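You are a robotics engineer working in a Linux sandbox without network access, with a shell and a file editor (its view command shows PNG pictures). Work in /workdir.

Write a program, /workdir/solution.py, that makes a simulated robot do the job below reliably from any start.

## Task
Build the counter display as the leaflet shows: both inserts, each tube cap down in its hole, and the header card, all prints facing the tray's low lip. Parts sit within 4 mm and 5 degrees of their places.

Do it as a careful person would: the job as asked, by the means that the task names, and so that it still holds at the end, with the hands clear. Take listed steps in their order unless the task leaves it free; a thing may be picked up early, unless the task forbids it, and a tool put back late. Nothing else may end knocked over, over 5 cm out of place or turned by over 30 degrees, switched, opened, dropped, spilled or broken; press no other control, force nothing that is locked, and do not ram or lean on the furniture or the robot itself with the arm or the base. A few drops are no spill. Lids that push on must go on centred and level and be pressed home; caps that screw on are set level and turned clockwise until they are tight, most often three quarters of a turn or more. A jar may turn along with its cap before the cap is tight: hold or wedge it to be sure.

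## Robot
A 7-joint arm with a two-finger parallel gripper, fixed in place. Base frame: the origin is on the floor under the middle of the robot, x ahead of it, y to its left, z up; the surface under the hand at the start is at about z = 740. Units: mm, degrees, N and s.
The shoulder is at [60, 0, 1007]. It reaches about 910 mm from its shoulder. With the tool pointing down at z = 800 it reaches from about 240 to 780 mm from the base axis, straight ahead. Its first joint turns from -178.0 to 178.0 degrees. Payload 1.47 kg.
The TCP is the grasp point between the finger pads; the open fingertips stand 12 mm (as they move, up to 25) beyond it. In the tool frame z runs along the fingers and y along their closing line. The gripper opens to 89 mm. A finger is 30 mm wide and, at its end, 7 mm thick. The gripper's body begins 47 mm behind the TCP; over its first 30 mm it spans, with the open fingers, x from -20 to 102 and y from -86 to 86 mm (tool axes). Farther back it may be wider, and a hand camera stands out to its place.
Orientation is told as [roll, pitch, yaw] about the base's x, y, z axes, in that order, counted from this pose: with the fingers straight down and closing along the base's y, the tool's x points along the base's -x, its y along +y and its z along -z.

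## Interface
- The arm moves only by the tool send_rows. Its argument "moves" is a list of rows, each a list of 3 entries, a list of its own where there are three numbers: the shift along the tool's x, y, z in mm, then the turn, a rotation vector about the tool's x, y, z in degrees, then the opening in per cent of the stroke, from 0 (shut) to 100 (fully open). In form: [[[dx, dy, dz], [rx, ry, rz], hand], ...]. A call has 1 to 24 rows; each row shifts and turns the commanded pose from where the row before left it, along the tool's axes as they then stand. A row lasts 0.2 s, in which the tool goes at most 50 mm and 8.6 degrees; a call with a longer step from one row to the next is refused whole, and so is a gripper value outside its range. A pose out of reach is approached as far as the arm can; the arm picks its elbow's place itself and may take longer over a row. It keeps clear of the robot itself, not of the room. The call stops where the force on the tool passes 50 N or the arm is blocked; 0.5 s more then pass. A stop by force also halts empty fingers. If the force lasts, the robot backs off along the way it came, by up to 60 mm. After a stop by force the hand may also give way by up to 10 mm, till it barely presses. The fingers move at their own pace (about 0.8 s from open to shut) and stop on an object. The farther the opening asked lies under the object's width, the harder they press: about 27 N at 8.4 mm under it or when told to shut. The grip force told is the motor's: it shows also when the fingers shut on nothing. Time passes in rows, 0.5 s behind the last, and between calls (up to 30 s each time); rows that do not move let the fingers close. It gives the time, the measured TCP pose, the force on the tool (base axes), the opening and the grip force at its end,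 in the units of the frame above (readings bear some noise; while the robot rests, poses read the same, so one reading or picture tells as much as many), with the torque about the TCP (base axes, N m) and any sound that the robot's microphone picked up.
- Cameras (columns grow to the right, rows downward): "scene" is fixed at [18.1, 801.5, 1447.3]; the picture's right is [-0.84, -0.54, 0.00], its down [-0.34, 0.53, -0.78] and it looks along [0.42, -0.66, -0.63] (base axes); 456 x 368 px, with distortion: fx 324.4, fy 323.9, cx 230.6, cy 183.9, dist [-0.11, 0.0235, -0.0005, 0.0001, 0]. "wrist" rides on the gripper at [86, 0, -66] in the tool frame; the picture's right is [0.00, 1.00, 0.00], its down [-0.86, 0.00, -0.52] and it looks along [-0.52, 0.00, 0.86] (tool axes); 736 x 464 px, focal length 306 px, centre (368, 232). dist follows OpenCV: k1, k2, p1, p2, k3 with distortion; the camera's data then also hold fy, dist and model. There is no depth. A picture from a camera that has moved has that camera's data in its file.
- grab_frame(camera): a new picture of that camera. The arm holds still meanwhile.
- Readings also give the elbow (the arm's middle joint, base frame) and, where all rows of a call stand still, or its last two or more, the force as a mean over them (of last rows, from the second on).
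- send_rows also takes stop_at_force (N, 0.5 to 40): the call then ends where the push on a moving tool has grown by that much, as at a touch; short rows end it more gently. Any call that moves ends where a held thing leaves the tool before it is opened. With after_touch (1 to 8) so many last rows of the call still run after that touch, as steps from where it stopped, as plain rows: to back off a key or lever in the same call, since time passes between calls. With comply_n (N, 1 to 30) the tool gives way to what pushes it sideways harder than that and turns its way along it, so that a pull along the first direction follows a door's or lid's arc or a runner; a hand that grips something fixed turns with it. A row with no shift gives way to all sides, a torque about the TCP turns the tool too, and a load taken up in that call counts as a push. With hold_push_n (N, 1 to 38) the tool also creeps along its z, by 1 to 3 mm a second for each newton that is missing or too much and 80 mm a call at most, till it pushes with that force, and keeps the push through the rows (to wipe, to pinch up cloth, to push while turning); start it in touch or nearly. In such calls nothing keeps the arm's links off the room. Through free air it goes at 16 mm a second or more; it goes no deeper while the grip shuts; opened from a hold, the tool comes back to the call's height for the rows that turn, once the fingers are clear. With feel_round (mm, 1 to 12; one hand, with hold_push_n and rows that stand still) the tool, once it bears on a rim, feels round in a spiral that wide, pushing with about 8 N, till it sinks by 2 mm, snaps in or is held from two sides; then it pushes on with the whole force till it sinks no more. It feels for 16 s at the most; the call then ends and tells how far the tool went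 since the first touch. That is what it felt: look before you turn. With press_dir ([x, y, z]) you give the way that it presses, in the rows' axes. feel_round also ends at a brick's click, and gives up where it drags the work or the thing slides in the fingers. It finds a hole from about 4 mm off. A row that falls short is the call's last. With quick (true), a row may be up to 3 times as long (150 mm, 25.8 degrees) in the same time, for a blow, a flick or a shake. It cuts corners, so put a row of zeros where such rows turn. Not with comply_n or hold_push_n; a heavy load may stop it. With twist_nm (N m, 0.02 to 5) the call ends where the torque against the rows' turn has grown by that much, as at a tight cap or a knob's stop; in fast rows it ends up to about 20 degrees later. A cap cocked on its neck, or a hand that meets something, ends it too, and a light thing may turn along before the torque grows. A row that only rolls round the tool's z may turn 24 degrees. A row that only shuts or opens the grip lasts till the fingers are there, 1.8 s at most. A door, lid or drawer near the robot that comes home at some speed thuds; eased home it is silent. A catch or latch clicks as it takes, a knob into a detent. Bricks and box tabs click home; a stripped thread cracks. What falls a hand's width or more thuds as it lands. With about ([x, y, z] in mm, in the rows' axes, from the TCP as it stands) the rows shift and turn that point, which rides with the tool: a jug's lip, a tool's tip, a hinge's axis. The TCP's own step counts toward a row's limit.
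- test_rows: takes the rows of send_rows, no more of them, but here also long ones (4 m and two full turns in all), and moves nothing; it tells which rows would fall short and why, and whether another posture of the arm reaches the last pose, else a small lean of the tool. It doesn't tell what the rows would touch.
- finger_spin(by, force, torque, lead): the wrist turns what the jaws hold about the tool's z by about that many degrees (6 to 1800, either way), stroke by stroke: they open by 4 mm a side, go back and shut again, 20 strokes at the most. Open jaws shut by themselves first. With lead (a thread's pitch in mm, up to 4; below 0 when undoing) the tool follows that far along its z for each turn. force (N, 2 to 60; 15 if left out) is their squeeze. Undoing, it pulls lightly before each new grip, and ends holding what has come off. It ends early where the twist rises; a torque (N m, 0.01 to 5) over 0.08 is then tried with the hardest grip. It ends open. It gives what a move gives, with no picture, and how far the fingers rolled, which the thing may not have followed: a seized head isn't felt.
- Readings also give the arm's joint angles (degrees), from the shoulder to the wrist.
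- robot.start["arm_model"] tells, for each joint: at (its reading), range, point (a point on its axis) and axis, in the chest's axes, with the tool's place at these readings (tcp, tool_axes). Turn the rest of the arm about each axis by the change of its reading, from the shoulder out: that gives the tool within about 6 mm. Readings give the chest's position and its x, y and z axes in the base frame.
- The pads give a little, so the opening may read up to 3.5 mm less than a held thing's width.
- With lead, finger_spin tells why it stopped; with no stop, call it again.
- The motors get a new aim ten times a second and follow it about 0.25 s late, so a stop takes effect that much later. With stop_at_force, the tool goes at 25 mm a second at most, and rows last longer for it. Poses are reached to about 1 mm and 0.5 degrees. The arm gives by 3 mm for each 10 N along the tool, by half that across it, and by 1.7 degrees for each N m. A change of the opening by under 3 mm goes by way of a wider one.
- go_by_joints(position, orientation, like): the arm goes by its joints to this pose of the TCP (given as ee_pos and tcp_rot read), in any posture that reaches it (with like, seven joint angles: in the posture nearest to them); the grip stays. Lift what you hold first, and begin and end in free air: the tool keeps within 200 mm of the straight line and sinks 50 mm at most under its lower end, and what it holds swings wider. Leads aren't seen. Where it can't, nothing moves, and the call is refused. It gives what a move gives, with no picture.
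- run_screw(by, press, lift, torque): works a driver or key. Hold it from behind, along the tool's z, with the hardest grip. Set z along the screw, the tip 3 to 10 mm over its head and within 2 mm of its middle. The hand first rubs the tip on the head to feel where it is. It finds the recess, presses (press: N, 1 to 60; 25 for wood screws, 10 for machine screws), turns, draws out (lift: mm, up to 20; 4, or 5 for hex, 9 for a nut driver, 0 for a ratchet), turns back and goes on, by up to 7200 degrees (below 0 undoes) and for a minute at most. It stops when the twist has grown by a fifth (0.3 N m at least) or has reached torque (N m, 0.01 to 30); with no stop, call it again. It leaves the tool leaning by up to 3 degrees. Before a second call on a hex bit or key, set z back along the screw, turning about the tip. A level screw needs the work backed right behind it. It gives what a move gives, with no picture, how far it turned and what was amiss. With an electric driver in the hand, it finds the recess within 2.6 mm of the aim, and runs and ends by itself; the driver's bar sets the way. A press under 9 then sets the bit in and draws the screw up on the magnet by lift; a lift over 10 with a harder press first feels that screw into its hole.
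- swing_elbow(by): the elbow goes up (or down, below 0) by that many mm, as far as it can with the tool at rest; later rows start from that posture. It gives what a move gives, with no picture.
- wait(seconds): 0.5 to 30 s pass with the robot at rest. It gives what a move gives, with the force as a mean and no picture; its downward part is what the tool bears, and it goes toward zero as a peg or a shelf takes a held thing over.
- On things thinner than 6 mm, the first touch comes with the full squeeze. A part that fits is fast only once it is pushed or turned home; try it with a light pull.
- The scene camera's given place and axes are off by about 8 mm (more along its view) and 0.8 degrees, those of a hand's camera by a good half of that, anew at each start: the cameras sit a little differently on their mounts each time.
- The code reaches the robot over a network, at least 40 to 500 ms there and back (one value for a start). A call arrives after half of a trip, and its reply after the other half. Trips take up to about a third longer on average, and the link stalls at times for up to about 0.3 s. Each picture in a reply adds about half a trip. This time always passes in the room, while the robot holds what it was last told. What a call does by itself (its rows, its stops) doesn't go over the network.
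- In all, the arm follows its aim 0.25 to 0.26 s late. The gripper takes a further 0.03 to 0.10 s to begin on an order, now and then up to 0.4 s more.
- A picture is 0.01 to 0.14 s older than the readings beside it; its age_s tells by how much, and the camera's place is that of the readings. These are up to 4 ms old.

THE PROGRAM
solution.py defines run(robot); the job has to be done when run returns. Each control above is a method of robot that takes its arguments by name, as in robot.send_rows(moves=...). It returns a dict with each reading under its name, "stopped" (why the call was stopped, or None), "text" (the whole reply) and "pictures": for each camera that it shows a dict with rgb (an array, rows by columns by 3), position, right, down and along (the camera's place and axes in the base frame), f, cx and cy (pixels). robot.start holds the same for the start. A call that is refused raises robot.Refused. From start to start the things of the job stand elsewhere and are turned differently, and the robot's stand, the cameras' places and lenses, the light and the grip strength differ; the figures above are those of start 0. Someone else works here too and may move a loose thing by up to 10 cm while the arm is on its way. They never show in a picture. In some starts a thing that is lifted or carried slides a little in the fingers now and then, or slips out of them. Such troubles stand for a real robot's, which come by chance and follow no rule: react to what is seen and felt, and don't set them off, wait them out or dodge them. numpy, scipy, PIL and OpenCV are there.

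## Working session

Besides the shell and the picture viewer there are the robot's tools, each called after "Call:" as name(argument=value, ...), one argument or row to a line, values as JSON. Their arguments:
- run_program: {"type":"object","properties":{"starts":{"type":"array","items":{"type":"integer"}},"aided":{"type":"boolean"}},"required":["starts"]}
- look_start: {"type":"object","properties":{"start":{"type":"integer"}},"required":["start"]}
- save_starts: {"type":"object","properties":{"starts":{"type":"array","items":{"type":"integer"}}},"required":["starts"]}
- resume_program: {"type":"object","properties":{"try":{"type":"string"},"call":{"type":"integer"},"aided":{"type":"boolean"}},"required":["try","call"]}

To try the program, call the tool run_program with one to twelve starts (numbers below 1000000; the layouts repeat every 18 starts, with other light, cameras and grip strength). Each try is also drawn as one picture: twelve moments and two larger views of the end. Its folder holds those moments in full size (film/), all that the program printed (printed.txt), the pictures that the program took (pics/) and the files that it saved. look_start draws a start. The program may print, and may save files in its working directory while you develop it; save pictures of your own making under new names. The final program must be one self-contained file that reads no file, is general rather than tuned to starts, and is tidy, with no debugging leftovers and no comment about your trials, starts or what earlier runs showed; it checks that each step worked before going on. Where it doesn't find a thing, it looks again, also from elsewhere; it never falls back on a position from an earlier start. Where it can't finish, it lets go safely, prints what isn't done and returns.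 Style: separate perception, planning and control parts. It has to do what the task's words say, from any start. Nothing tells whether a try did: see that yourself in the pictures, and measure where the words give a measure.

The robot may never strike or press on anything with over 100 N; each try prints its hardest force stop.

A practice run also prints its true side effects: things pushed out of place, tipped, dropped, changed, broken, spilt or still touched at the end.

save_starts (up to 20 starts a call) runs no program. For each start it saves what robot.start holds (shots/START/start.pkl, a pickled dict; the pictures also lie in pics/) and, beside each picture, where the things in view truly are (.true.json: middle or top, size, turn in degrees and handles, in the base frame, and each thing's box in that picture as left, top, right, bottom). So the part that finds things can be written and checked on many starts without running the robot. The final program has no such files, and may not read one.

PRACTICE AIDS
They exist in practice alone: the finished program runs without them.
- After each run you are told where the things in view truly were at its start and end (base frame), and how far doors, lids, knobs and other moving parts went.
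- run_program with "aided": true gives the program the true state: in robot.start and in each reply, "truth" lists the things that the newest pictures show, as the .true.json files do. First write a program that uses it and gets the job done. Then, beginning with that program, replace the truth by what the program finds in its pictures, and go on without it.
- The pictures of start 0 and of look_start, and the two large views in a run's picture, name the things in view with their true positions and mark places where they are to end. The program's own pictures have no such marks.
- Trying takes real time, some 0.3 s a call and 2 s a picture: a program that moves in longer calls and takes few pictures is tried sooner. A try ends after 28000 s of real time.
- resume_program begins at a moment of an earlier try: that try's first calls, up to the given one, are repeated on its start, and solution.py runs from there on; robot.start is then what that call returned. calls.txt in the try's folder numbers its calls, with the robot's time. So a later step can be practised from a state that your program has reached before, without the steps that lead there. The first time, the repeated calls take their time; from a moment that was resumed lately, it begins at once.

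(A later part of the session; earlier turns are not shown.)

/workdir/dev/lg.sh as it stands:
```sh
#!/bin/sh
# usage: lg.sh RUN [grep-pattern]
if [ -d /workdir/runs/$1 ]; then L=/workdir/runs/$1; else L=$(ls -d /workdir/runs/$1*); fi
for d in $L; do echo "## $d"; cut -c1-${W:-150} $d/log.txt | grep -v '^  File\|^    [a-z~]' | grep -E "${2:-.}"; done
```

```bash
cd /workdir && cat dev/src/h_job.py; cat dev/debug.py
```

```text
# ======================================================================================
# The job
# ======================================================================================

ATTEMPTS, SQUEEZE, SLIDE = 24, 10.0, 12.0
ENTRY_OFFSETS = ((0, 0), (0, 0), (1, 0), (-1, 0), (0, 1), (0, -1))
SLOT_OFFSETS = [(0, across) for across in (0, 0.6, -0.6, 0, 1.2, -1.2, 1.8, -1.8)]
CARD_TIP = 3.0


class Job(Scout):
    """Leads through the steps."""

    def __init__(self, robot):
        super().__init__(robot)
        self.places = []

    def build(self):
        self.persist("find all parts", self.take_stock)
        self.persist("feel the table", self.touch_table)
        self.persist("measure the tray", self.calibrate)
        self.places = display_places(self.planner, self.the("tray"), {kind: self.the(kind) for kind in INSERT_HEIGHTS})
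        self.persist("make room for the display", self.make_room)
        for place in self.places:
            self.fill(place)

    def fill(self, place):
        self.persist(f"place the {place.kind}", lambda: self.advance(place))
        place.done = True

    def undone(self):
        return [place.kind for place in self.places if not place.done] or ["everything"]

    def withdraw(self):
        """Sets down what is still held, and lifts the hand clear."""
        arm = self.arm
        try:
            self.persist("set the part down", self.put_away)
        except Unfinished:
            arm.probe(raised(arm.pose, self.eye.table - arm.pose[2, 3]))
            arm.grip(arm.width + 20)
        arm.probe(raised(arm.pose, max(20, self.eye.table + SURVEY_HEIGHT - arm.pose[2, 3])), step=15, force=10)

    def put_away(self):
        if self.move is not None:
            self.aim([(0, self.move.origin)])
            self.set_down()
        return True

    def persist(self, purpose, step):
        """Repeats a step till it tells that its purpose is met, and backs out of any trouble on the way."""
        trouble = None
        for _ in range(ATTEMPTS):
            try:
                if trouble is not None:
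                    self.back_out(trouble)
                    trouble = None
                if step():
                    return
            except Trouble as latest:
                trouble = latest
        raise Unfinished(f"could not {purpose}" + (f": {trouble}" if trouble else ""))

    def back_out(self, trouble):
        """Lifts the hand clear and notes what has left it. Frees it if things have to be sought, as after a bump."""
        arm = self.arm
        arm.rest()
        dropped = self.move is not None and not self.holds()
        if dropped:
            thing, self.move = self.move.thing, None
            self.miss(thing, arm.pose)
            if thing.kind == "card" and np.linalg.norm((thing.middle - self.places[-1].pose[:3, 3])[:2]) < CARD_WIDTH / 2:
                self.places[-1].part, thing.pose, thing.rest = thing, self.places[-1].pose, "built"
                self.missed.discard(thing)
        if arm.pose[2, 3] < self.eye.table + 200:
            arm.probe(raised(arm.pose, 50))
        bumped = isinstance(trouble, Bump) and not dropped and self.planner.ground is not None
        if (bumped or self.missed) and self.move is not None and self.move.thing.kind != "card":
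            self.put_away()
        if bumped and self.move is None:
            self.survey(0)

    def miss(self, thing, near):
        """Notes that a thing has got away near a pose, and has to be sought on the table."""
        thing.rest = next(iter(thing.shape.rests))
        thing.pose = frame((*near[:2, 3], self.eye.table), heading(thing.pose)) @ thing.shape.rests[thing.rest].pose
        self.missed.add(thing)

    # ---------------------------------------------------------------- choosing moves

    def make_room(self):
        """Lays a tube aside that could not be taken any more once the display has grown. Tells if there is none."""
        self.find_missed()
        if self.move is None:
            display = finished_display(self.planner, self.the("tray"))
            moves = (self.planner.clearing_move(thing, display) for thing in self.things if thing.is_tube)
            move = next(filter(None, moves), None)
            if move is None:
                return True
            self.take(move)
        self.aim([(0, self.move.target)])
        self.set_down()
        return False

    def advance(self, place):
        """Makes the next move of a part toward its place, or to where it can get another grasp. Tells if it is there."""
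        self.find_missed()
        if self.move is None and self.adopt(place):
            return self.confirm(place)
        if self.move is None:
            self.take(self.choose(place))
        target = self.move.target
        goals = sorted(place.goals(), key=lambda goal: apart(goal[1].pose, target.pose)[1])
        self.aim(goals if target.rest == "built" else [(0, target)])
        if self.move.target.rest == "built":
            self.seat(place)
            return self.confirm(place)
        self.set_down()
        return False

    def adopt(self, place):
        """Tells whether a place has its part; an insert may have dropped into it."""
        for insert in (thing for thing in self.things if thing.kind == place.kind and thing.kind in INSERT_HEIGHTS):
            if any(np.less(apart(goal.pose, insert.pose), (5, 6)).all() for _, goal in place.goals()):
                place.part, insert.pose, insert.rest = insert, place.pose, "built"
        return place.part is not None

    def choose(self, place):
        """The next move of the handiest part for a place."""
        parts = [thing for thing in self.things if thing.kind == place.kind and thing.rest != "built"]
        parts.sort(key=lambda thing: np.linalg.norm(thing.middle - self.arm.pose[:3, 3]) + 1000 * (thing.rest == "lying"))
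        moves = (self.planner.next_move(part, place.goals()) for part in parts if part not in self.lost)
        move = next(filter(None, moves), None)
        if move is not None:
            return move
        lost = {part for part in parts if 0 < self.lost[part] < len(SEARCH_TURNS)}
        if lost:
            self.missed |= lost
            raise Trouble("it is lost")
        for tube in (part for part in parts if part.is_tube and part not in self.lost):
            if (station := self.planner.dragging(tube)) is not None:
                self.drag(tube, station)
                raise Trouble("there is no room to take it")
        raise Unfinished(f"there is no {place.kind} that can be found and taken")

    def drag(self, tube, station):
        arm = self.arm
        arm.grip(0)
        self.travel(station.before)
        self.miss(tube, shifted(station.pose, station.way))
        arm.probe(raised(station.pose, -8), force=3)
        arm.drag(station.way)

    def aim(self, targets):
        """Sends the held thing to the first of some targets that can be reached, or else back onto the table."""
        move = self.planner.redirected(self.move, itertools.chain(targets, self.planner.resting_places(self.move)))
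        if move is None:
            raise Unfinished(f"there is no place for the {self.move.thing.kind}")
        self.move = move

    # ---------------------------------------------------------------- taking and setting down

    def take(self, move):
        """Picks a thing up, after a last look at it."""
        arm, thing, grasp = self.arm, move.thing, move.grasp
        arm.grip(grasp.opening)
        self.travel(move.pick.before)
        self.expect(self.look(), thing)
        pose = thing.pose @ inverse(move.origin.pose) @ grasp.pose
        if apart(pose, grasp.pose)[0] > 8:
            raise Trouble(f"the {thing.kind} has shifted")
        arm.settle(shifted(pose, 0.7 * move.pick.way))
        if not arm.probe(raised(pose, 2)):
            arm.settle(pose)
            arm.grip(0 if grasp.style == "anyhow" else grasp.width - SQUEEZE)
        as_planned = grasp.style == "anyhow" or abs(arm.width - grasp.width) < 3.5
        if not as_planned or arm.opening > grasp.width or not self.holds():
            arm.grip(grasp.opening)
            self.missed.add(thing)
            raise Trouble(f"the fingers missed the {thing.kind}")
        self.move, move.origin, thing.rest = move, thing.at(thing.pose), "held"
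        arm.glide(shifted(pose, move.pick.way))
        if thing.kind in INSERT_HEIGHTS:
            self.measure_hold(self.look())

    def holds(self):
        """Whether something is between the fingers."""
        return self.arm.width > self.arm.opening + 1.5

    def measure_hold(self, view):
        """Corrects by a view how the thing sits in the fingers. Tells whether the view shows it there."""
        thing, grasp = self.move.thing, self.move.grasp
        if not self.holds():
            raise Trouble(f"the {thing.kind} has left the fingers")
        freedom = HANGING if thing.kind == "card" else DANGLING if thing.is_tube and grasp.style == "top" else BETWEEN_PADS
        pinch = self.arm.pose @ frame((0, 0, fingertip(grasp.width) - 5))
        fit = self.eye.best_fit(view, thing, freedom, [np.zeros(6)], pivot=pinch)
        if fit.share < 0.7:
            shifts = np.linspace(-60, 60, 9) if thing.kind in INSERT_HEIGHTS else (-10, 0, 10)
            starts = [(x, 0, 0, 0, tilt, 0) for x in shifts for tilt in np.linspace(-24, 24, 7)]
            other = self.eye.best_fit(view, thing, freedom, starts, pivot=pinch)
            fit = other if other.share > fit.share + 0.1 else fit
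        if fit.share > thing.shape.sure:
            thing.pose, grasp.hold = fit.thing.pose, inverse(self.arm.pose) @ fit.thing.pose
        return fit.share > thing.shape.sure

    def tool_pose(self, target):
        """The tool pose that puts the held thing at a target; it must be near the one for which the way was planned."""
        pose = target.pose @ inverse(self.move.grasp.hold)
        distance, angle = apart(target.pose, self.move.target.pose)
        sway = apart(self.move.put.pose @ self.move.grasp.hold, self.move.target.pose)[1]
        if distance > 8 or angle + sway > 4:
            raise Trouble(f"the way of the {target.kind} has changed")
        return pose

    def set_down(self):
        """Lowers the held thing till it touches the table. One that is to stand is measured first."""
        arm, move, standing = self.arm, self.move, self.move.target.rest == "upright"
        self.travel(move.put.before)
        if standing:
            self.measure_hold(self.look())
        pose = self.tool_pose(move.target) if standing else move.put.pose
        arm.settle(raised(pose, 35))
        felt = not arm.probe(raised(pose, 10)) and arm.probe(raised(pose, -10), step=2.5, force=3)
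        if not self.holds():
            raise Trouble(f"the {move.thing.kind} has left the fingers")
        if standing and not felt:
            raise self.blocked(move.target)
        self.let_go(move.target, move.put.way)
        if not felt or move.target.rest == "askew":
            self.miss(move.thing, pose)

    def let_go(self, target, way):
        thing = self.move.thing
        self.arm.grip(self.move.grasp.release)
        thing.pose, thing.rest, self.move = target.pose, target.rest, None
        self.arm.glide(shifted(self.arm.aim, way))

    # ---------------------------------------------------------------- seating

    def seat(self, place):
        """Lowers the held part into its place, and tries again beside it where it meets the rim."""
        arm, move, is_card = self.arm, self.move, place.kind == "card"
        enter = {"tall insert": self.enter_well, "low insert": self.enter_tipped,
                 "card": self.enter_slot}.get(place.kind, self.enter_hole)
        hover = shifted(move.put.pose, move.put.way - 7 * place.pose[:3, 1] * is_card)
        self.travel(move.put.before)
        for across in SLOT_OFFSETS if is_card else ENTRY_OFFSETS:
            if apart(arm.aim, hover)[0] > 3:
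                arm.glide(raised(arm.aim, hover[2, 3] - arm.aim[2, 3]))
                arm.settle(hover)
            view = self.look()
            if not self.measure_hold(view) and not is_card:
                break
            self.expect_display(view)
            target = min((goal for _, goal in place.goals()), key=lambda goal: apart(goal.pose, move.target.pose)[1])
            if enter(place, shifted(self.tool_pose(target), place.pose[:3, :2] @ across)):
                place.part = move.thing
                self.let_go(place.goals()[0][1], move.put.way)
                return
            if place.kind not in INSERT_HEIGHTS:
                self.feel_hang(place)
        self.aim([])
        raise Trouble("it does not go in")

    def feel_hang(self, place):
        """Learns how low the held part hangs in the fingers from where it has met the rim or the floor."""
        grasp = self.move.grasp
        part = self.arm.pose @ grasp.hold
        lowest = placed(part, self.move.thing.shape.corners)[:, 2].min()
        error = min(place.pose[2, 3] + np.array([0, place.depth]) - lowest, key=abs)
        if abs(error) < 10:
            grasp.hold = inverse(self.arm.pose) @ raised(part, error)

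    def dips(self, entry, within, mark=None):
        """Leads the tool down to a pose at which the held part, or a mark on it, is just over a rim, and then just past it.

        Tells whether nothing was in the way.
        """
        arm = self.arm
        arm.settle(raised(entry, max(6, arm.pose[2, 3] - entry[2, 3])))
        if arm.probe(entry):
            return False
        free = arm.pinpoint(entry, entry @ self.move.grasp.hold if mark is None else mark, within)
        arm.settle(raised(arm.aim, -4.5))
        return arm.rest() - free < 2.4

    def bottoms(self, pose, early=3.0):
        """Pushes down. Tells whether the tool comes to rest at about a pose, or at most so much earlier."""
        return -3 < self.arm.probe(raised(pose, -7), step=3, force=3) - 7 < early

    def enter_well(self, place, pose):
        """The tall insert goes down a little ahead of its place, clear of the wall behind it, and then back."""
        ahead = shifted(pose, -4 * place.pose[:3, 1])
        if not self.dips(raised(ahead, place.depth + 2), (0.4, 1)) or self.arm.probe(raised(ahead, 4)) > 4:
            return False
        self.arm.settle(raised(pose, 4))
        return self.bottoms(pose)

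    def enter_tipped(self, place, pose):
        """The low insert goes down as far as the fingers allow, and nudges the tall one home to get room at the lip."""
        arm, back = self.arm, place.pose[:3, 1]
        parting = self.planner.parting(self.move.thing, pose, self.move.grasp)
        if parting is None:
            return False
        ahead, home, loose = (shifted(parting.pose, distance * back) for distance in (-1.5, 3.1, 2.3))
        arm.settle(shifted(ahead, parting.way), parting.before)
        if arm.probe(ahead) > 2:
            return False
        arm.settle(home)
        arm.pinpoint(loose, loose @ self.move.grasp.hold, (0.4, 0.5))
        return True

    def enter_hole(self, place, pose):
        """A tube goes straight down."""
        return self.dips(raised(pose, place.depth + 2), (0.4, 0.4)) and self.bottoms(pose, SLIDE)

    def enter_slot(self, place, pose):
        """The card goes in with the lower corner on the camera's side first, and is set level in the slot."""
        arm, hold = self.arm, self.move.grasp.hold
        side = np.sign(hold[0, 0])
        corner = pose @ hold @ frame((side * CARD_WIDTH / 2, 0, 0))
        along = side * corner[:3, 0]
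        tipped = corner @ frame(pitch=side * CARD_TIP) @ inverse(corner) @ pose
        start = (0, 0, place.depth + 1.5) - 4 * along
        if not self.dips(shifted(tipped, start), (1, 0.2), shifted(corner, start)):
            return False
        arm.settle(shifted(arm.aim, 5 * along))
        if arm.probe(raised(arm.aim, -12), step=3):
            return False
        arm.settle(raised(pose, place.depth - 12))
        return self.bottoms(pose, SLIDE)

    def confirm(self, place):
        """Tells whether a part that was let go sits in its place. One that does not has to be sought."""
        part = place.part
        seated = part.kind != "low insert" or self.press_home(part)
        view = self.look()
        self.expect_display(view)
        if part.kind == "card":
            seated = self.refit(view, part, IN_SLOT) or any(self.refit(other, part, IN_SLOT) for other in self.look_around(part.middle))
        else:
            seated &= fills_hole(view, part) if part.is_tube else self.refit(view, part, NESTED)
        if not seated:
            place.part = None
            self.miss(part, place.pose)
        return seated

    def press_home(self, insert):
        """Presses on an insert's top with the fingertips. Tells whether it feels flat on the tray's floor."""
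        self.arm.grip(20)
        top = insert.pose[:3, 3] + INSERT_HEIGHTS[insert.kind] * UP
        yaws = sorted(heading(insert.pose) + np.array([0, 180]), key=lambda yaw: abs(wrapped(yaw - heading(self.arm.pose))))
        station = next(filter(None, (self.planner.touch_station(top, yaw, self.arm.opening) for yaw in yaws)), None)
        if station is None:
            return True
        self.travel(station.before)
        flat = self.bottoms(station.pose)
        self.arm.glide(raised(station.pose, 60))
        return flat


def run(robot):
    job = Job(robot)
    try:
        job.build()
    except Unfinished as reason:
        print(f"Stopped: {reason}. Not done: {', '.join(job.undone())}.")
    job.withdraw()


# ---- development logging (not part of the final program)
import pickle, time, traceback
np.set_printoptions(precision=1, suppress=True, linewidth=200)
NAMES={'display tray':'tray','tall display insert':'tall insert','low display insert':'low insert','header card':'card','body cream travel tube':'cream tube','foot balm travel tube':'pink tube','hand cream travel tube':'green tube','display leaflet':'leaflet','slotted block':'block'}
class Spy:
    def __init__(s,r): s.r=r; s.start=r.start; s.Refused=r.Refused; s.n=0; s.t=0; s.truth=[]; s.job=None; s.k=0; s.seen={}
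    def __getattr__(s,name):
        def call(**kw):
            s.n+=1
            try: r=getattr(s.r,name)(**kw)
            except s.r.Refused as e: log('   REFUSED',name,str(e)[:80]); raise
            s.t=r.get('time_s',s.t)
            if r.get('stopped'): log('   stop:',r['stopped'][:(34 if 'as was asked' in r['stopped'] else 200)],r['ee_pos'],r['wrist_force'],r['torque'],'w',r['width'])
            if 'thud' in r['text'] or 'sound' in r['text'] or 'heard' in r['text']: log('   SOUND',[l for l in r['text'].split('\n') if 'thud' in l or 'sound' in l or 'heard' in l])
            if name=='grab_frame':
                t=r.get('truth') or []; s.truth=[dict(x,kind=NAMES.get(x['name'],x['name'])) for x in (t['things'] if isinstance(t,dict) else t)]
                J=s.job; p=dict(r['pictures']['wrist']); p['png']=cv2.imencode('.png',p.pop('rgb'))[1]
                pickle.dump({'pic':p,'truth':s.truth,'tool':J.arm.pose,'width':J.arm.width,'mount':J.eye.mount,'given':J.eye.given,'table':J.eye.table,'grey':J.eye.grey,'things':[(x.kind,x.pose,x.rest) for x in J.things],'hold':J.move.grasp.hold if J.move else None,'sideways':bool(J.move and J.move.grasp.style!='top'),'call':s.n},open('p%03d.pkl'%s.k,'wb')); s.k+=1
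            return r
        return call
SPY=None
def log(*a): print('%4d %5.0f'%(SPY.n,SPY.t),*a,flush=True)
def off(th):
    m=th.middle; c=[t for t in SPY.truth if t['kind']==th.kind]
    if not c: return '-'
    t=min(c,key=lambda t:np.linalg.norm(t['centre']-m)); dy=wrapped(heading(th.pose)-t['yaw'])
    if 'insert' in th.kind: dy=(dy+90)%180-90
    return 'err %s tilt %s'%(np.r_[m-t['centre'],dy],t.get('tilt'))
def wrap(cls,name,before=None,after=None):
    f=getattr(cls,name,None)
    if f is None: return
    def g(self,*a,**k):
        c=before(self,*a,**k) if before else None
        r=f(self,*a,**k)
        if after: after(self,r,c,*a,**k)
        return r
    setattr(cls,name,g)
LAST={}
for _n in('best_fit','steady_fit'): wrap(Eye,_n,after=lambda s,r,c,v,t,*a,**k:(LAST.update(share=r.share),t.riders and s.steady_fit.__name__ and LAST.update(whole=(r.count,round(r.share,2)))))
wrap(Job,'track_display',before=lambda s,*a:s.the('tray').pose,after=lambda s,r,c,*a:log('  display p%03d'%(SPY.k-1),r,LAST.pop('whole',''),'moved',(s.the('tray').pose-c)[:2,3],*[off(t).split(' tilt')[0][4:] for t in s.display()[:3]]))
wrap(Job,'drag',before=lambda s,t,st:log('DRAG',t.kind,t.middle,st.way))
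wrap(Eye,'calibrate',after=lambda s,r,c,*a,**k:log('calibrated',np.round(twist_between(np.eye(4),s.mount),2).tolist(),'table %.1f'%s.table))
def dump(s,p):
    k=s.places.index(p) if False else [i for i,q in enumerate(s.places) if q is p][0]
    log('=== FILL',k,p.kind,p.offset[:3,3])
    st={k_:v for k_,v in SPY.start.items() if k_ in('chest position','arm_model')}
    pickle.dump(dict(k=k,start=st,given=s.eye.given,mount=s.eye.mount,table=s.eye.table,grey=s.eye.grey,ground=s.planner.ground,things=[(x.kind,x.pose,x.rest) for x in s.things],
        places=[(q.kind,s.things.index(q.base),q.offset,q.depth,s.things.index(q.part) if q.part else None) for q in s.places],aim=s.arm.aim,opening=s.arm.opening,reading={a:b for a,b in s.arm.reading.items() if a not in('pictures','truth')}),open('state%d.pk'%k,'wb'))
wrap(Job,'fill',before=dump)
wrap(Job,'find',before=lambda s,t,*a:log('FIND',t.kind,t.middle),after=lambda s,r,c,t,*a:log('  found',r,t.rest,t.middle,off(t)))
wrap(Job,'take',before=lambda s,m:log('take',m.thing.kind,m.thing.rest,m.thing.middle,'->',m.target.rest,m.target.middle,m.grasp.style,'cost %d/%d/%d'%(m.grasp.cost,m.pick.cost,m.put.cost)),after=lambda s,r,c,m:log('  took w',s.arm.width))
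wrap(Job,'refit',before=lambda s,v,t,*a,**k:t.pose,after=lambda s,r,c,v,t,*a,**k:(a[0] is not NESTED or (not r and t.kind!='tray')) and log('  refit p%03d'%(SPY.k-1),t.kind,r,'%.2f'%LAST['share'],'moved',np.r_[(t.pose-c)[:2,3],wrapped(heading(t.pose)-heading(c))],off(t)))
wrap(Job,'measure_hold',before=lambda s,*a,**k:s.move.grasp.hold,after=lambda s,r,c,*a,**k:s.move and log('  hold p%03d'%(SPY.k-1),r,'%.2f'%LAST['share'],twist_between(c,s.move.grasp.hold),off(s.move.thing),'w',s.arm.width))
for _n in ('enter_well','enter_hole','enter_slot','enter_tipped'): wrap(Job,_n,after=lambda s,r,c,p,pose,*a,**k:log('  enter',r,'at',twist_between(pose,s.arm.pose)[:3]*[1,1,-1],s.arm.reading['wrist_force'],s.arm.reading['torque']))
wrap(Job,'dips',after=lambda s,r,c,entry,within,mark=None:log('  dips',r,twist_between(m:=(entry@s.move.grasp.hold if mark is None else mark),s.arm.pose@inverse(entry)@m)[:3],'n',SPY.n-c,s.arm.reading['wrist_force'],s.arm.reading['torque']),before=lambda s,*a:SPY.n)
wrap(Job,'bottoms',after=lambda s,r,c,pose,*a:log('  bottoms',r,'%.1f'%(s.arm.pose[2,3]-pose[2,3])))
wrap(Job,'confirm',after=lambda s,r,c,p:log('  confirm',r,p.part and off(p.part)))
wrap(Job,'look',before=lambda s:set(s.missed),after=lambda s,r,c:s.missed-c and log('  MISSED p%03d'%(SPY.k-1),[(t.kind,t.middle.round()) for t in s.missed-c]))
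wrap(Arm,'_send',after=lambda s,r,c,poses,**k:(not r and not s.reading['stopped']) and log('  SHORT',len(poses),[np.round(apart(s.pose,p)[0]) for p in poses][-30:],s.joints,s.reading['text'][:300]))
_init=Trouble.__init__
def _tinit(s,*a): log('  TROUBLE',*a); _init(s,*a)
Trouble.__init__=_tinit
_jinit=Job.__init__
def _ji(s,r): _jinit(s,r); r.job=s
Job.__init__=_ji
DROPS={}
_seat=Job.seat
def _dseat(s,place):
    k=[i for i,q in enumerate(s.places) if q is place][0]
    if DROPS.get(k):
        d=DROPS[k].pop(0); a=s.arm; s.travel(s.move.put.before); R=s.the('tray').pose[:3,:3]
        log('=== DROP',k,d)
        if d[2]>0: a.glide(raised(a.aim,d[2]))
        a.glide(shifted(a.aim,R@(d[0],d[1],0)))
        if d[2]<0: a.glide(raised(a.aim,d[2]))
        o=a.opening; a.grip(a.width+12); a.rest(); a.glide(raised(a.aim,25)); a.grip(o)
        s.arm.picture(); th=s.move.thing; P=s.the('tray').pose
        log('  fell',[(placed(inverse(P),np.array([t['centre']],float))[0].round().tolist(),round(wrapped(t['yaw']-heading(P))),t.get('tilt')) for t in SPY.truth if t['kind']==th.kind and not any(np.linalg.norm(o.middle-t['centre'])<6 for o in s.others(th))])
        raise Bump('dropped')
    return _seat(s,place)
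Job.seat=_dseat
_run=run
RESUME=None
def resumed(r):
    d=pickle.load(open(RESUME,'rb')); r.start={**d['reading'],**d['start'],'pictures':{'wrist':dict(position=[0,0,0],right=[1,0,0],down=[0,1,0],along=[0,0,1])}}
    J=Job(r); J.eye.given,J.eye.mount,J.eye.table,J.eye.grey=d['given'],d['mount'],d['table'],d['grey']; J.planner.ground=d['ground']
    J.things[:]=[Thing(t[0],t[1],'upright' if t[0]=='tray' else t[2]) for t in d['things']]; J.arm.aim,J.arm.opening=d['aim'],d['opening']
    J.places=[Place(a,J.things[b],c,e,None if f is None else J.things[f]) for a,b,c,e,f in d['places']]
    try:
        for p in J.places[d['k']:RESUME_END]: J.fill(p)
    except Unfinished as e: print('Stopped',e)
    J.withdraw()
def endcheck():
    T=SPY.truth; tr=[t for t in T if t['kind']=='tray']
    if not tr: return 'no truth'
    P=frame((*tr[0]['centre'][:2],740),tr[0]['yaw']); want=[('card',(0,SLOT_MIDDLE,104))]
    for k,y in INSERT_PLACES.items():
        want+=[(k,(0,y,4+INSERT_HEIGHTS[k]/2))]+[(c+' tube',(x,y,4+INSERT_HEIGHTS[k]-18+50)) for c,x in zip(TUBE_ROWS[k],HOLE_XS)]
    out=[]
    for k,p in want:
        p=placed(P,np.array([p],float))[0]; c=[t for t in T if t['kind']==k]
        if not c: out.append((99,99,99)); continue
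        t=min(c,key=lambda t:np.linalg.norm(t['centre']-p)); dy=wrapped(t['yaw']-tr[0]['yaw'])
        if 'insert' in k: dy=(dy+90)%180-90
        out.append((np.linalg.norm(t['centre']-p),abs(dy),t.get('tilt',0)))
    out=np.array(out); return 'END card %s rest %s'%(out[0].round(1).tolist(),out[1:].max(0).round(1).tolist())
def run(robot):
    global SPY
    SPY=Spy(robot); t0=time.time()
    import sys, io, contextlib
    with open('log.txt','w') as f:
        with contextlib.redirect_stdout(f):
            try: (resumed if RESUME else _run)(SPY)
            except Exception: traceback.print_exc(file=f); err=traceback.format_exc().strip().split('\n')[-1]
            else: err=''
    L=open('log.txt').read(); print([l for l in L.split('\n') if l.startswith('Stopped')],'troubles',L.count('TROUBLE'),'finds',L.count('FIND'),'misfits',L.count('enter False'))
    print('calls',SPY.n,'pics',SPY.k,'sim %.0f real %.0f cpu %.0f'%(SPY.t,time.time()-t0,time.process_time()),err,endcheck())
```

```bash
cd /workdir && W=170 dev/lg.sh 030_start50 | tail -50; ls runs/030_start50 | head -30
```

```text
 407   581   took w 30.7
 411   588   hold p048 True 0.89 [-0.1  0.2 -1.  -0.3  0.3  0. ] err [-0.6 -0.3 -0.5  0.2] tilt 1 w 30.7
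 414   593    stop: stopped in row 7: the force on the [420.6, 459.6, 787.3] [-0.1, -0.5, 1.6] [0.0, 0.0, 0.0] w 30.7
 416   596 take green tube upright [435.9 443.4 790.5] -> built [578.3 257.7 808.5] top cost 0/0/7
 421   605   refit p049 green tube True 0.82 moved [ 1.3 -1.2 -0.8] err [ 0.3  0.1  0.5 -0.5] tilt 0
 426   611   took w 6.5
 430   616   hold p050 True 0.83 [ 0.6 -0.7  0.  -0.5 -0.9 -0. ] err [-0.2 -0.1  0.1  0.2] tilt 1 w 5.9
 430   616   display p050 True (np.int64(280), np.float64(0.89)) moved [0.2 0.1] [0.9 0.5 0.5 0.3] [0.5 0.  0.5 0.3] [-0.2 -0.3  0.5  0.3]
 438   625   dips True [-0.1  0.5 -4.5] n 8 [-0.8, 0.6, 0.1] [0.0, 0.02, 0.01]
 439   627    stop: stopped in row 8: the force on the [576.7, 258.5, 866.6] [0.7, -0.2, 0.5] [-0.03, 0.01, 0.01] w 5.9
 439   627   bottoms True -0.5
 439   627   enter True at [-0.6 -0.5 -0.5] [0.7, -0.2, 0.5] [-0.03, 0.01, 0.01]
 443   631   display p051 True (np.int64(273), np.float64(0.91)) moved [-0.3 -0.2] [-0.4  0.4  0.5  0.3] [ 0.7 -0.2  0.5  0.2] [-0.2 -0.5  0.5  0.4]
 443   631   confirm True err [ 0.3 -0.4  0.5  0.3] tilt 0
 443   631 === FILL 8 green tube [-23.5   0.   14. ]
 443   631 take green tube lying [ 465.8 -147.7  748.5] -> upright [ 510.9 -131.6  790.5] flanks cost 2/0/78
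 448   640   refit p052 green tube True 0.86 moved [-0.  -0.3 -0. ] err [-0.2 -0.   0.5 -0.5] tilt 98
 453   647   took w 30.5
 457   654   hold p053 True 0.75 [ 0.2  0.3 -0.3 -0.3  0.   0.1] err [-0.2 -0.6  0.  -0.4] tilt 0 w 30.5
 460   659    stop: stopped in row 6: the force on the [491.8, -142.0, 786.7] [0.0, 0.0, -0.5] [0.01, 0.0, 0.01] w 30.5
 462   661 take green tube upright [ 510.9 -131.6  790.5] -> built [625.3 255.5 808.5] top cost 0/0/21
 467   670   refit p054 green tube True 0.80 moved [ 1.1  1.5 -0.2] err [ 0.   0.8  0.5 -0.7] tilt 0
 472   676   took w 6.0
 477   689   hold p055 True 0.87 [-1.3 -0.3  0.  -0.2 -1.1 -0. ] err [2.5 0.1 4.3 0.3] tilt 0 w 4.9
 477   689   display p055 True (np.int64(331), np.float64(0.91)) moved [-0.1  0.1] [-0.6  0.5  0.5  0.2] [ 0.3 -0.   0.5  0.2] [-0.3 -0.4  0.5  0.3]
 483   696   dips True [ 0.3  0.5 -4.5] n 6 [-0.4, -0.6, -0.3] [-0.03, 0.04, 0.01]
 484   698    stop: stopped in row 7: the force on the [621.8, 256.3, 871.4] [0.1, 0.1, 0.8] [0.01, 0.03, 0.0] w 4.9
 484   698   bottoms True 4.4
 484   698   enter True at [ 0.  -0.5  4.4] [0.1, 0.1, 0.8] [0.01, 0.03, 0.0]
 488   701   display p056 True (np.int64(262), np.float64(0.8)) moved [ 0.3 -0.1] [-0.3  0.4  0.5  0.3] [ 0.4 -0.2  0.5  0.3] [ 0.  -0.4  0.5  0.4]
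 488   701   confirm True err [ 2.  -0.5  0.5  0.5] tilt 0
 488   701 === FILL 9 pink tube [-70.5   0.   14. ]
 488   701 take pink tube lying [ 498.8 -254.5  748.5] -> upright [ 535.9 -181.6  790.5] flanks cost 2/0/81
 493   710   refit p057 pink tube True 0.88 moved [ 0.  -0.1  0.2] err [-0.1 -0.4  0.5  0.1] tilt 98
 498   717   took w 30.2
 502   725   hold p058 True 0.77 [-0.3 -0.1 -0.7 -0.2  0.5  0.1] err [-0.7 -0.9 -0.7  0.1] tilt 1 w 30.2
 505   730    stop: stopped in row 6: the force on the [518.2, -196.2, 787.1] [-0.9, -0.5, 0.0] [0.0, 0.03, -0.02] w 30.2
 507   732 take pink tube upright [ 535.9 -181.6  790.5] -> built [671.4 253.4 808.5] top cost 0/9/23
 512   741   refit p059 pink tube True 0.73 moved [ 1.3  0.4 -3.5] err [ 1.2  0.7  0.5 -3.5] tilt 0
 517   747   took w 5.8
 517   747   TROUBLE there is no free way for the arm
 520   794    stop: stopped in row 15: the held thing left the tool; the commanded pose is now the measured one [612.4, 113.4, 992.8] [0.7, 1.1, -0.1] [-0.09, -0.03, -0.0
 520   794    SOUND ['heard: thud']
 520   794   TROUBLE the arm was stopped
 521   795 FIND pink tube [612.7 110.3 748.5]
 538   821   display p063 True (np.int64(185), np.float64(0.85)) moved [-0.3  0.1] [-0.6  0.5  0.5  0.3] [-0.  -0.3  0.5  0.2] [-0.6 -0.4  0.5  0.3]
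 542   831   refit p064 pink tube False 0.00 moved [0. 0. 0.] err [   0.1    0.3    0.5 -179.8] tilt 0
 547   841   refit p065 pink tube True 0.72 moved [ 0.7 -0.1 -0.4] err [  0.9   0.2   0.5 179.8] tilt 0
 547   841   found True upright [598.9  59.2 790.5] err [ 0.9  0.2  0.5 -0.2] tilt 0
Stopped: there is no pink tube that can be found and taken. Not done: pink tube, card.
calls.txt
film
film.png
log.txt
p000.pkl
p001.pkl
p002.pkl
p003.pkl
p004.pkl
p005.pkl
p006.pkl
p007.pkl
p008.pkl
p009.pkl
p010.pkl
p011.pkl
p012.pkl
p013.pkl
p014.pkl
p015.pkl
p016.pkl
p017.pkl
p018.pkl
p019.pkl
p020.pkl
p021.pkl
p022.pkl
p023.pkl
p024.pkl
p025.pkl
```

```bash
cd /workdir && W=150 dev/lg.sh 030_start48 'FILL|TROUBLE|enter|take|FIND|found|hold|dips' | head -150
```

```text
## /workdir/runs/030_start48
  44    73 === FILL 0 tall insert [ 0.  25.3  4. ]
  44    73 take tall insert upright [668.1 349.1 767.5] -> built [610.1  19.5 771.5] top cost 0/0/19
  57    96   hold p012 True 0.78 [-0.3 -0.3 -0.3 -0.1  0.1 -0.1] err [-0.  -0.2 -0.2  0.2] tilt 0 w 54.6
  61   103   hold p013 True 0.66 [ 0.4  0.1 -0.2  0.   0.1  0. ] err [-0.4  0.   0.1  0.2] tilt 0 w 54.6
  67   111   dips True [-0.4  0.1 -4.5] n 6 [0.4, -1.1, -0.2] [0.0, 0.02, 0.01]
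  70   114   enter True at [ 0.1  0.3 -0.2] [-0.6, -0.3, -0.4] [-0.01, -0.07, -0.02]
  74   118 === FILL 1 low insert [  0.  -31.2   4. ]
  74   118 take low insert upright [572.5 337.1 756.5] -> built [594.2  73.6 760.5] top cost 0/0/10
  86   131   hold p016 True 0.78 [-0.3  0.1 -0.8  0.7  0.3 -0.1] err [-0.   0.3 -0.3  0.4] tilt 0 w 54.7
  90   137   hold p017 True 0.74 [-0.   0.3 -0.   0.7  0.   0. ] err [ 0.3  0.6 -0.4  0.2] tilt 1 w 54.7
 103   150   enter True at [-0.  -9.7 25.4] [-0.3, 0.0, -0.2] [-0.02, -0.02, 0.01]
 112   162 === FILL 2 pink tube [70.5  0.  36. ]
 112   162 take pink tube lying [443.6 -81.8 748.5] -> upright [ 627.3 -126.8  790.5] flanks cost 12/0/74
 126   182   hold p020 True 0.92 [ 0.1 -0.4 -0.3  0.  -0.3  0.2] err [-0.3 -0.  -0.9  0.1] tilt 1 w 31.5
 131   189 take pink tube upright [ 627.3 -126.8  790.5] -> built [544.   -2.3 830.5] top cost 0/0/12
 145   209   hold p022 True 0.90 [-0.6 -0.3  0.  -0.2 -0.7 -0. ] err [ 0.8  0.2  0.2 -0.4] tilt 0 w 5.9
 151   215   dips True [-0.3 -0.1 -3.9] n 6 [0.7, -0.8, -0.6] [-0.02, 0.03, -0.02]
 152   217   enter True at [ 0.6 -0.4 -0.4] [0.1, -0.1, 0.2] [0.03, 0.04, 0.0]
 156   220 === FILL 3 pink tube [23.5  0.  36. ]
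 156   220 take pink tube lying [428.4 291.6 748.5] -> upright [602.3 298.2 790.5] flanks cost 2/0/60
 170   242   hold p025 True 0.88 [-0.2 -0.7 -0.  -0.3  0.1 -0. ] err [ 0.4  0.7 -0.3  0.1] tilt 0 w 30.4
 175   249 take pink tube upright [602.3 298.2 790.5] -> built [589.   11.4 830.5] top cost 0/0/11
 189   268   hold p027 True 0.87 [ 0.4 -0.   0.  -0.  -0.7 -0. ] err [-0.1  0.2  0.3 -0.1] tilt 0 w 6.2
 195   274   dips True [ 0.2 -0.1 -4.2] n 6 [0.0, 0.2, 0.2] [0.0, 0.02, 0.01]
 196   276   enter True at [ 0.1  0.3 -0.5] [-0.5, 0.3, 0.3] [0.0, 0.06, 0.0]
 200   279 === FILL 4 cream tube [-23.5   0.   36. ]
 200   279 take cream tube lying [ 476.3 -183.1  748.5] -> upright [ 527.3 -176.8  790.5] flanks cost 2/0/47
 215   302   hold p030 True 0.88 [-0.1  0.1 -0.6 -0.4 -0.  -0.1] err [ 0.8  0.4 -0.1 -0.6] tilt 0 w 30.4
 220   309 take cream tube upright [ 527.3 -176.8  790.5] -> built [634.5  24.7 830.5] top cost 0/0/9
 234   330   hold p032 True 0.87 [ 1.5 -0.1  0.  -0.1 -0.8  0. ] err [ 0.6  0.4  0.  -0.2] tilt 0 w 6.0
 242   338   dips True [-0.3 -0.3 -4.4] n 8 [-0.3, -0.3, 0.7] [0.0, -0.01, -0.02]
 243   340   enter True at [-0.8  0.5 -0.4] [0.1, -0.6, 0.3] [-0.01, 0.0, -0.01]
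 247   343 === FILL 5 cream tube [-70.5   0.   36. ]
 247   343 take cream tube lying [428.8 410.5 748.5] -> upright [577.3 298.2 790.5] flanks cost 2/0/61
 261   364   hold p035 True 0.96 [-0.1 -0.6 -0.6 -0.2 -0.1 -0.1] err [-0.3  0.6 -0.7  0. ] tilt 0 w 30.3
 266   372 take cream tube upright [577.3 298.2 790.5] -> built [679.2  38.2 830.5] top cost 0/0/8
 280   391   hold p037 True 0.83 [-0.8 -0.5  0.  -0.3 -0.6 -0. ] err [ 0.3  0.5 -0.3  0.1] tilt 0 w 5.9
 286   397   dips True [ 0.2  0.4 -4.4] n 6 [-0.6, -0.2, 0.3] [0.02, 0.02, 0.01]
 287   399   enter True at [ 0.1  0.7 -0.2] [-0.1, -0.3, 1.5] [-0.03, -0.01, -0.01]
 291   402 === FILL 6 green tube [70.5  0.  14. ]
 291   402 take green tube lying [518.5 183.5 748.5] -> upright [527.3 198.2 790.5] flanks cost 12/0/30
 305   423   hold p040 True 0.72 [-0.5  0.1 -0.3 -0.   0.3 -0.1] err [ 0.5  0.8 -0.1 -0.1] tilt 1 w 31.5
 310   430 take green tube upright [527.3 198.2 790.5] -> built [527.4  52.8 808.5] top cost 0/0/6
 324   448   hold p042 True 0.83 [ 0.7  0.2  0.   0.1 -0.9  0. ] err [ 0.8  0.6  0.6 -0.4] tilt 0 w 5.8
 332   457   dips True [ 0.2  0.5 -5. ] n 8 [-1.1, 0.3, 0.2] [0.0, 0.03, -0.02]
 333   459   enter True at [0.  0.9 0.1] [0.1, -0.1, 0.7] [0.01, 0.01, 0.0]
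 337   462 === FILL 7 green tube [23.5  0.  14. ]
 337   462 take green tube lying [459.3 350.4 748.5] -> upright [477.3 323.2 790.5] flanks cost 2/0/33
 351   483   hold p045 True 0.99 [-0.2 -0.2 -0.1 -0.4  0.   0.3] err [ 0.3  1.2 -0.9  0.4] tilt 0 w 30.3
 356   490 take green tube upright [477.3 323.2 790.5] -> built [572.6  66.8 808.5] top cost 0/0/9
 370   509   hold p047 True 0.87 [ 0.6  0.8  0.   0.5 -0.9 -0. ] err [-0.   0.7  0.1 -0.2] tilt 1 w 6.0
 386   524   dips False [-0.1 -0.2 -4.6] n 16 [0.4, 0.6, 1.3] [-0.01, -0.01, 0.0]
 386   524   enter False at [ 0.3 -0.8 15.4] [0.4, 0.6, 1.3] [-0.01, -0.01, 0.0]
 390   526   hold p048 True 0.87 [-1.  -0.1  0.  -0.1 -0.5  0. ] err [ 1.8  1.   3.7 -0.2] tilt 1 w 6.0
 396   533   dips True [ 0.1  0.2 -4.4] n 6 [0.5, 1.0, -0.2] [-0.02, 0.02, 0.01]
 397   535   enter True at [0.4 0.1 2.8] [1.2, -1.1, 0.5] [0.03, 0.05, -0.03]
 401   538 === FILL 8 green tube [-23.5   0.   14. ]
 401   538 take green tube lying [ 576.2 -313.2  748.5] -> upright [ 577.3 -276.8  790.5] flanks cost 21/3/67
 415   561   hold p051 True 0.86 [-0.6  0.1 -0.1 -0.4  0.4  0. ] err [-0.5 -0.5 -0.4 -0.3] tilt 1 w 31.6
 420   568 take green tube upright [ 577.3 -276.8  790.5] -> built [617.2  80.2 808.5] top cost 0/15/15
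 434   590   hold p053 True 0.87 [-0.2  0.1  0.   0.  -0.6  0. ] err [ 0.   0.5 -0.4 -0.2] tilt 0 w 6.1
 442   598   dips True [-0.1 -0.2 -4.8] n 8 [0.9, -0.4, -0.6] [-0.01, 0.01, -0.01]
 443   600   enter True at [-0.4  0.3 -0.3] [0.5, 0.4, 0.4] [0.03, 0.03, -0.01]
 447   603 === FILL 9 pink tube [-70.5   0.   14. ]
 447   603 take pink tube lying [ 565.3 -398.5  748.5] -> lying [ 577.3 -301.8  748.5] flanks cost 0/0/73
 464   633 take pink tube lying [ 577.3 -301.8  748.5] -> upright [ 577.3 -301.8  790.5] flanks cost 2/0/51
 478   653   hold p057 True 0.81 [ 0.3  0.  -0.5 -0.  -0.6 -1.1] err [-0.2  0.2 -0.3 -1.1] tilt 1 w 30.4
 483   660 take pink tube upright [ 577.3 -301.8  790.5] -> built [662.1  94.2 808.5] top cost 0/0/15
 497   681   hold p059 True 0.87 [ 0.1 -0.4  0.  -0.2 -1.   0. ] err [ 0.9 -0.4  0.  -0.2] tilt 0 w 6.0
 505   689   dips True [-0.1  0.2 -4.8] n 8 [0.3, -0.2, -0.3] [0.01, 0.02, -0.02]
 506   691   enter True at [-0.6  0.5 -0.1] [1.0, -0.5, 0.2] [-0.01, 0.01, 0.0]
 510   694 === FILL 10 card [ 0.  58.7  4. ]
 510   694 take card upright [ 733.6 -268.9  848.5] -> built [620.6 -13.4 844.5] top cost 32/0/16
 526   715   hold p062 True 0.95 [-6.6  0.2 -0.9  0.1  1.8  0. ] err [ 3.7  1.5 -0.1 -0.1] tilt 0 w 2.8
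 527   715    REFUSED go_by_joints it found no way there; nothing moved
 529   718   dips False [-4.9 -3.3 20.1] n 3 [-0.2, -0.4, 0.4] [0.0, -0.05, 0.01]
 529   718   enter False at [-13.1  -2.9  54.9] [-0.2, -0.4, 0.4] [0.0, -0.05, 0.01]
 533   721   hold p063 True 0.95 [ 0.  -0.1  0.  -0.  -0.  -0. ] err [ 3.9  1.3 -0.1 -0.2] tilt 0 w 2.8
 534   721    REFUSED go_by_joints it found no way there; nothing moved
 540   728   dips True [ 0.3  0.5 -4.8] n 7 [-0.5, -0.2, -0.7] [0.0, -0.01, 0.01]
 542   731   enter False at [ 1.2 -0.7 25.3] [0.0, 0.1, 2.0] [-0.07, 0.05, 0.01]
 543   732   TROUBLE the arm was stopped
 550   737   hold p064 True 0.85 [ 0.6 -0.   0.1  0.  -0.1 -0. ] err [ 4.4  1.2 -0.7 -0.4] tilt 2 w 2.8
 551   737    REFUSED go_by_joints it found no way there; nothing moved
 553   740   dips False [-1.4 -3.5  1.9] n 3 [0.2, 0.0, -0.2] [-0.03, 0.02, -0.01]
 553   740   enter False at [-8.4 -4.  38.2] [0.2, 0.0, -0.2] [-0.03, 0.02, -0.01]
 557   744   hold p065 True 0.80 [-0.7  0.2 -0.1  0.1  0.2  0. ] err [ 4.8  1.6 -4.1 -0.4] tilt 2 w 2.8
 558   744    REFUSED go_by_joints it found no way there; nothing moved
 560   746   dips False [-2.2 -5.2 16.8] n 3 [0.0, 0.2, -0.6] [0.05, -0.07, -0.01]
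 560   746   enter False at [-13.7  -5.9  51.6] [0.0, 0.2, -0.6] [0.05, -0.07, -0.01]
 564   749   hold p066 True 0.81 [ 0.2 -0.1  0.1 -0.  -0.  -0. ] err [ 4.3  1.4 -3.8 -0.4] tilt 2 w 2.8
 565   749    REFUSED go_by_joints it found no way there; nothing moved
 567   752   dips False [-3.8 -5.4 16.7] n 3 [0.2, -0.3, 0.8] [0.03, -0.07, 0.01]
 567   752   enter False at [-12.3  -5.2  51.8] [0.2, -0.3, 0.8] [0.03, -0.07, 0.01]
 571   754   hold p067 True 0.82 [ 1.9 -0.   0.2 -0.  -0.7 -0. ] err [ 4.   1.2 -3.3 -0.4] tilt 2 w 2.8
 572   754    REFUSED go_by_joints it found no way there; nothing moved
 574   757   dips False [-1.7 -3.4 15.8] n 3 [0.4, -0.7, 1.1] [0.0, -0.06, -0.04]
 574   757   enter False at [-11.2  -3.1  52. ] [0.4, -0.7, 1.1] [0.0, -0.06, -0.04]
 578   760   hold p068 True 0.80 [-0.2 -0.1  0.  -0.   0.1 -0. ] err [ 3.8  1.4 -3.2 -0.4] tilt 2 w 2.8
 579   760    REFUSED go_by_joints it found no way there; nothing moved
 581   762   dips False [-0.9 -6.  15.8] n 3 [0.5, -0.1, 1.4] [0.0, -0.03, -0.02]
 581   762   enter False at [-12.3  -5.7  51.5] [0.5, -0.1, 1.4] [0.0, -0.03, -0.02]
 585   765   hold p069 True 0.82 [ 1.3  0.   0.1  0.  -0.5  0. ] err [ 3.2  0.6 -3.6 -0.4] tilt 2 w 2.8
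 586   765    REFUSED go_by_joints it found no way there; nothing moved
 588   768   dips False [-0.1 -2.7 15.1] n 3 [0.5, -0.5, 0.4] [0.02, -0.07, -0.03]
 588   768   enter False at [-10.3  -2.7  52.1] [0.5, -0.5, 0.4] [0.02, -0.07, -0.03]
 592   771   hold p070 True 0.78 [-1.1 -0.  -0.  -0.   0.5 -0. ] err [ 3.3  0.7 -3.1 -0.3] tilt 2 w 2.8
 593   771    REFUSED go_by_joints it found no way there; nothing moved
 595   774   dips False [-0.5 -4.1  0.2] n 3 [-0.2, 0.3, -0.6] [-0.02, 0.0, -0.01]
 595   774   enter False at [-7.1 -4.6 37.2] [-0.2, 0.3, -0.6] [-0.02, 0.0, -0.01]
 599   777   hold p071 True 0.80 [-0.2  0.1 -0.   0.   0.1  0. ] err [ 3.2  1.2 -5.2 -0.3] tilt 2 w 2.8
 600   777    REFUSED go_by_joints it found no way there; nothing moved
 602   779   dips False [-2.1 -4.2 14.1] n 3 [0.7, -0.1, -0.1] [0.02, -0.05, 0.03]
 602   779   enter False at [-11.5  -4.2  49.7] [0.7, -0.1, -0.1] [0.02, -0.05, 0.03]
 602   779   TROUBLE it does not go in
 607   786   hold p072 True 0.81 [ 3.8 -0.3  0.6 -0.1 -0.9 -0. ] err [-0.2  2.  -3.7 -0.2] tilt 2 w 2.8
 609   789   TROUBLE the table was not where it was expected
 614   793   hold p073 True 0.79 [-0.2  0.1 -0.1  0.  -0.1  0. ] err [-0.8  2.1 -4.4 -0.2] tilt 2 w 2.8
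 616   796   TROUBLE the table was not where it was expected
 621   800   hold p074 True 0.81 [ 0.2 -0.   0.1 -0.  -0.  -0. ] err [-0.4  2.  -4.2 -0.2] tilt 2 w 2.8
 623   802   TROUBLE the table was not where it was expected
 628   807   hold p075 True 0.82 [ 0.6 -0.   0.1 -0.  -0.2 -0. ] err [-0.7  2.2 -4.5 -0.1] tilt 2 w 2.8
 633   814 take card upright [ 732.7 -267.   848.4] -> built [621.6 -13.4 844.5] top cost 32/0/18
 649   831   hold p077 True 0.92 [-7.9  0.2 -1.2  0.1  1.9  0.1] err [ 4.2  0.7 -1.2 -0.1] tilt 0 w 2.7
 650   831    REFUSED go_by_joints it found no way there; nothing moved
 656   838   dips True [-1.   0.3 -4.2] n 7 [0.4, 0.5, -1.5] [0.0, 0.02, 0.0]
 660   843   enter False at [-6.5  0.4 21.8] [0.7, -0.7, 0.9] [-0.05, 0.05, -0.07]
 664   846   hold p078 True 0.92 [ 9.  -0.   1.5  0.  -2.7 -0. ] err [ 3.   1.2 -1.4  0.2] tilt 3 w 2.9
 680   862   dips True [-0.   0.  -4.4] n 16 [-0.1, -0.5, -0.4] [-0.02, -0.03, 0.01]
 684   866   enter False at [-5.   0.4 24.4] [0.0, -0.4, -0.2] [-0.03, 0.03, -0.03]
 688   869   hold p079 True 0.71 [10.4 -0.1  1.7 -0.  -3.7 -0. ] err [ 3.2  1.   7.3 -0.1] tilt 5 w 2.9
 688   869   TROUBLE the way of the card has changed
 695   875   hold p080 True 0.91 [ 2.9 -0.   0.3 -0.  -1.3 -0. ] err [1.8 0.1 7.5 0.1] tilt 1 w 2.9
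 701   882   dips False [ 0.5 -0.5 -3.7] n 6 [1.3, 0.8, 2.3] [-0.03, 0.06, 0.0]
 701   882   enter False at [ 0.5  0.1 35.8] [1.3, 0.8, 2.3] [-0.03, 0.06, 0.0]
 705   885   hold p081 True 0.84 [-0.3 -0.  -0.2 -0.  -0.2 -0. ] err [2.7 0.3 9.9 0.1] tilt 0 w 2.9
 713   894   dips False [ 0.1  0.1 -2.2] n 8 [0.6, -0.4, 3.6] [-0.04, 0.23, 0.01]
 713   894   enter False at [ 1.3 -0.5 37.7] [0.6, -0.4, 3.6] [-0.04, 0.23, 0.01]
 717   896   hold p082 True 0.83 [-0.1  0.  -0.2  0.  -0.   0. ] err [ 2.2  0.6 10.2  0.2] tilt 1 w 2.9
 727   907   dips False [ 0.2  0.1 -1.9] n 10 [1.0, 0.2, 4.1] [-0.09, 0.3, -0.01]
 727   907   enter False at [ 1.3  0.5 38. ] [1.0, 0.2, 4.1] [-0.09, 0.3, -0.01]
 731   910   hold p083 True 0.81 [ 0.3  0.  -0.1  0.  -0.1 -0. ] err [ 3.1  1.  10.8  0.2] tilt 1 w 2.9
 741   920   dips False [-0.1 -0.2 -1.7] n 10 [1.6, 0.2, 4.4] [-0.11, 0.25, 0.0]
 741   920   enter False at [ 1.6 -0.4 38.2] [1.6, 0.2, 4.4] [-0.11, 0.25, 0.0]
 745   923   hold p084 True 0.86 [ 0.3  0.1 -0.1  0.  -0.1  0. ] err [ 2.4  1.1 10.6  0.2] tilt 1 w 2.9
 761   939   dips False [-0.7 -0.3 -1.6] n 16 [3.0, 0.4, 3.6] [-0.07, 0.25, 0.03]
 761   939   enter False at [ 1.4 -1.2 38.1] [3.0, 0.4, 3.6] [-0.07, 0.25, 0.03]
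 765   942   hold p085 True 0.86 [ 1.2 -0.1  0.  -0.  -0.4  0. ] err [ 2.8  1.  11.   0.2] tilt 1 w 2.9
 767   944   dips False [ 0.3 -1.6  7. ] n 2 [0.7, 0.1, 0.5] [-0.03, 0.02, 0.0]
```

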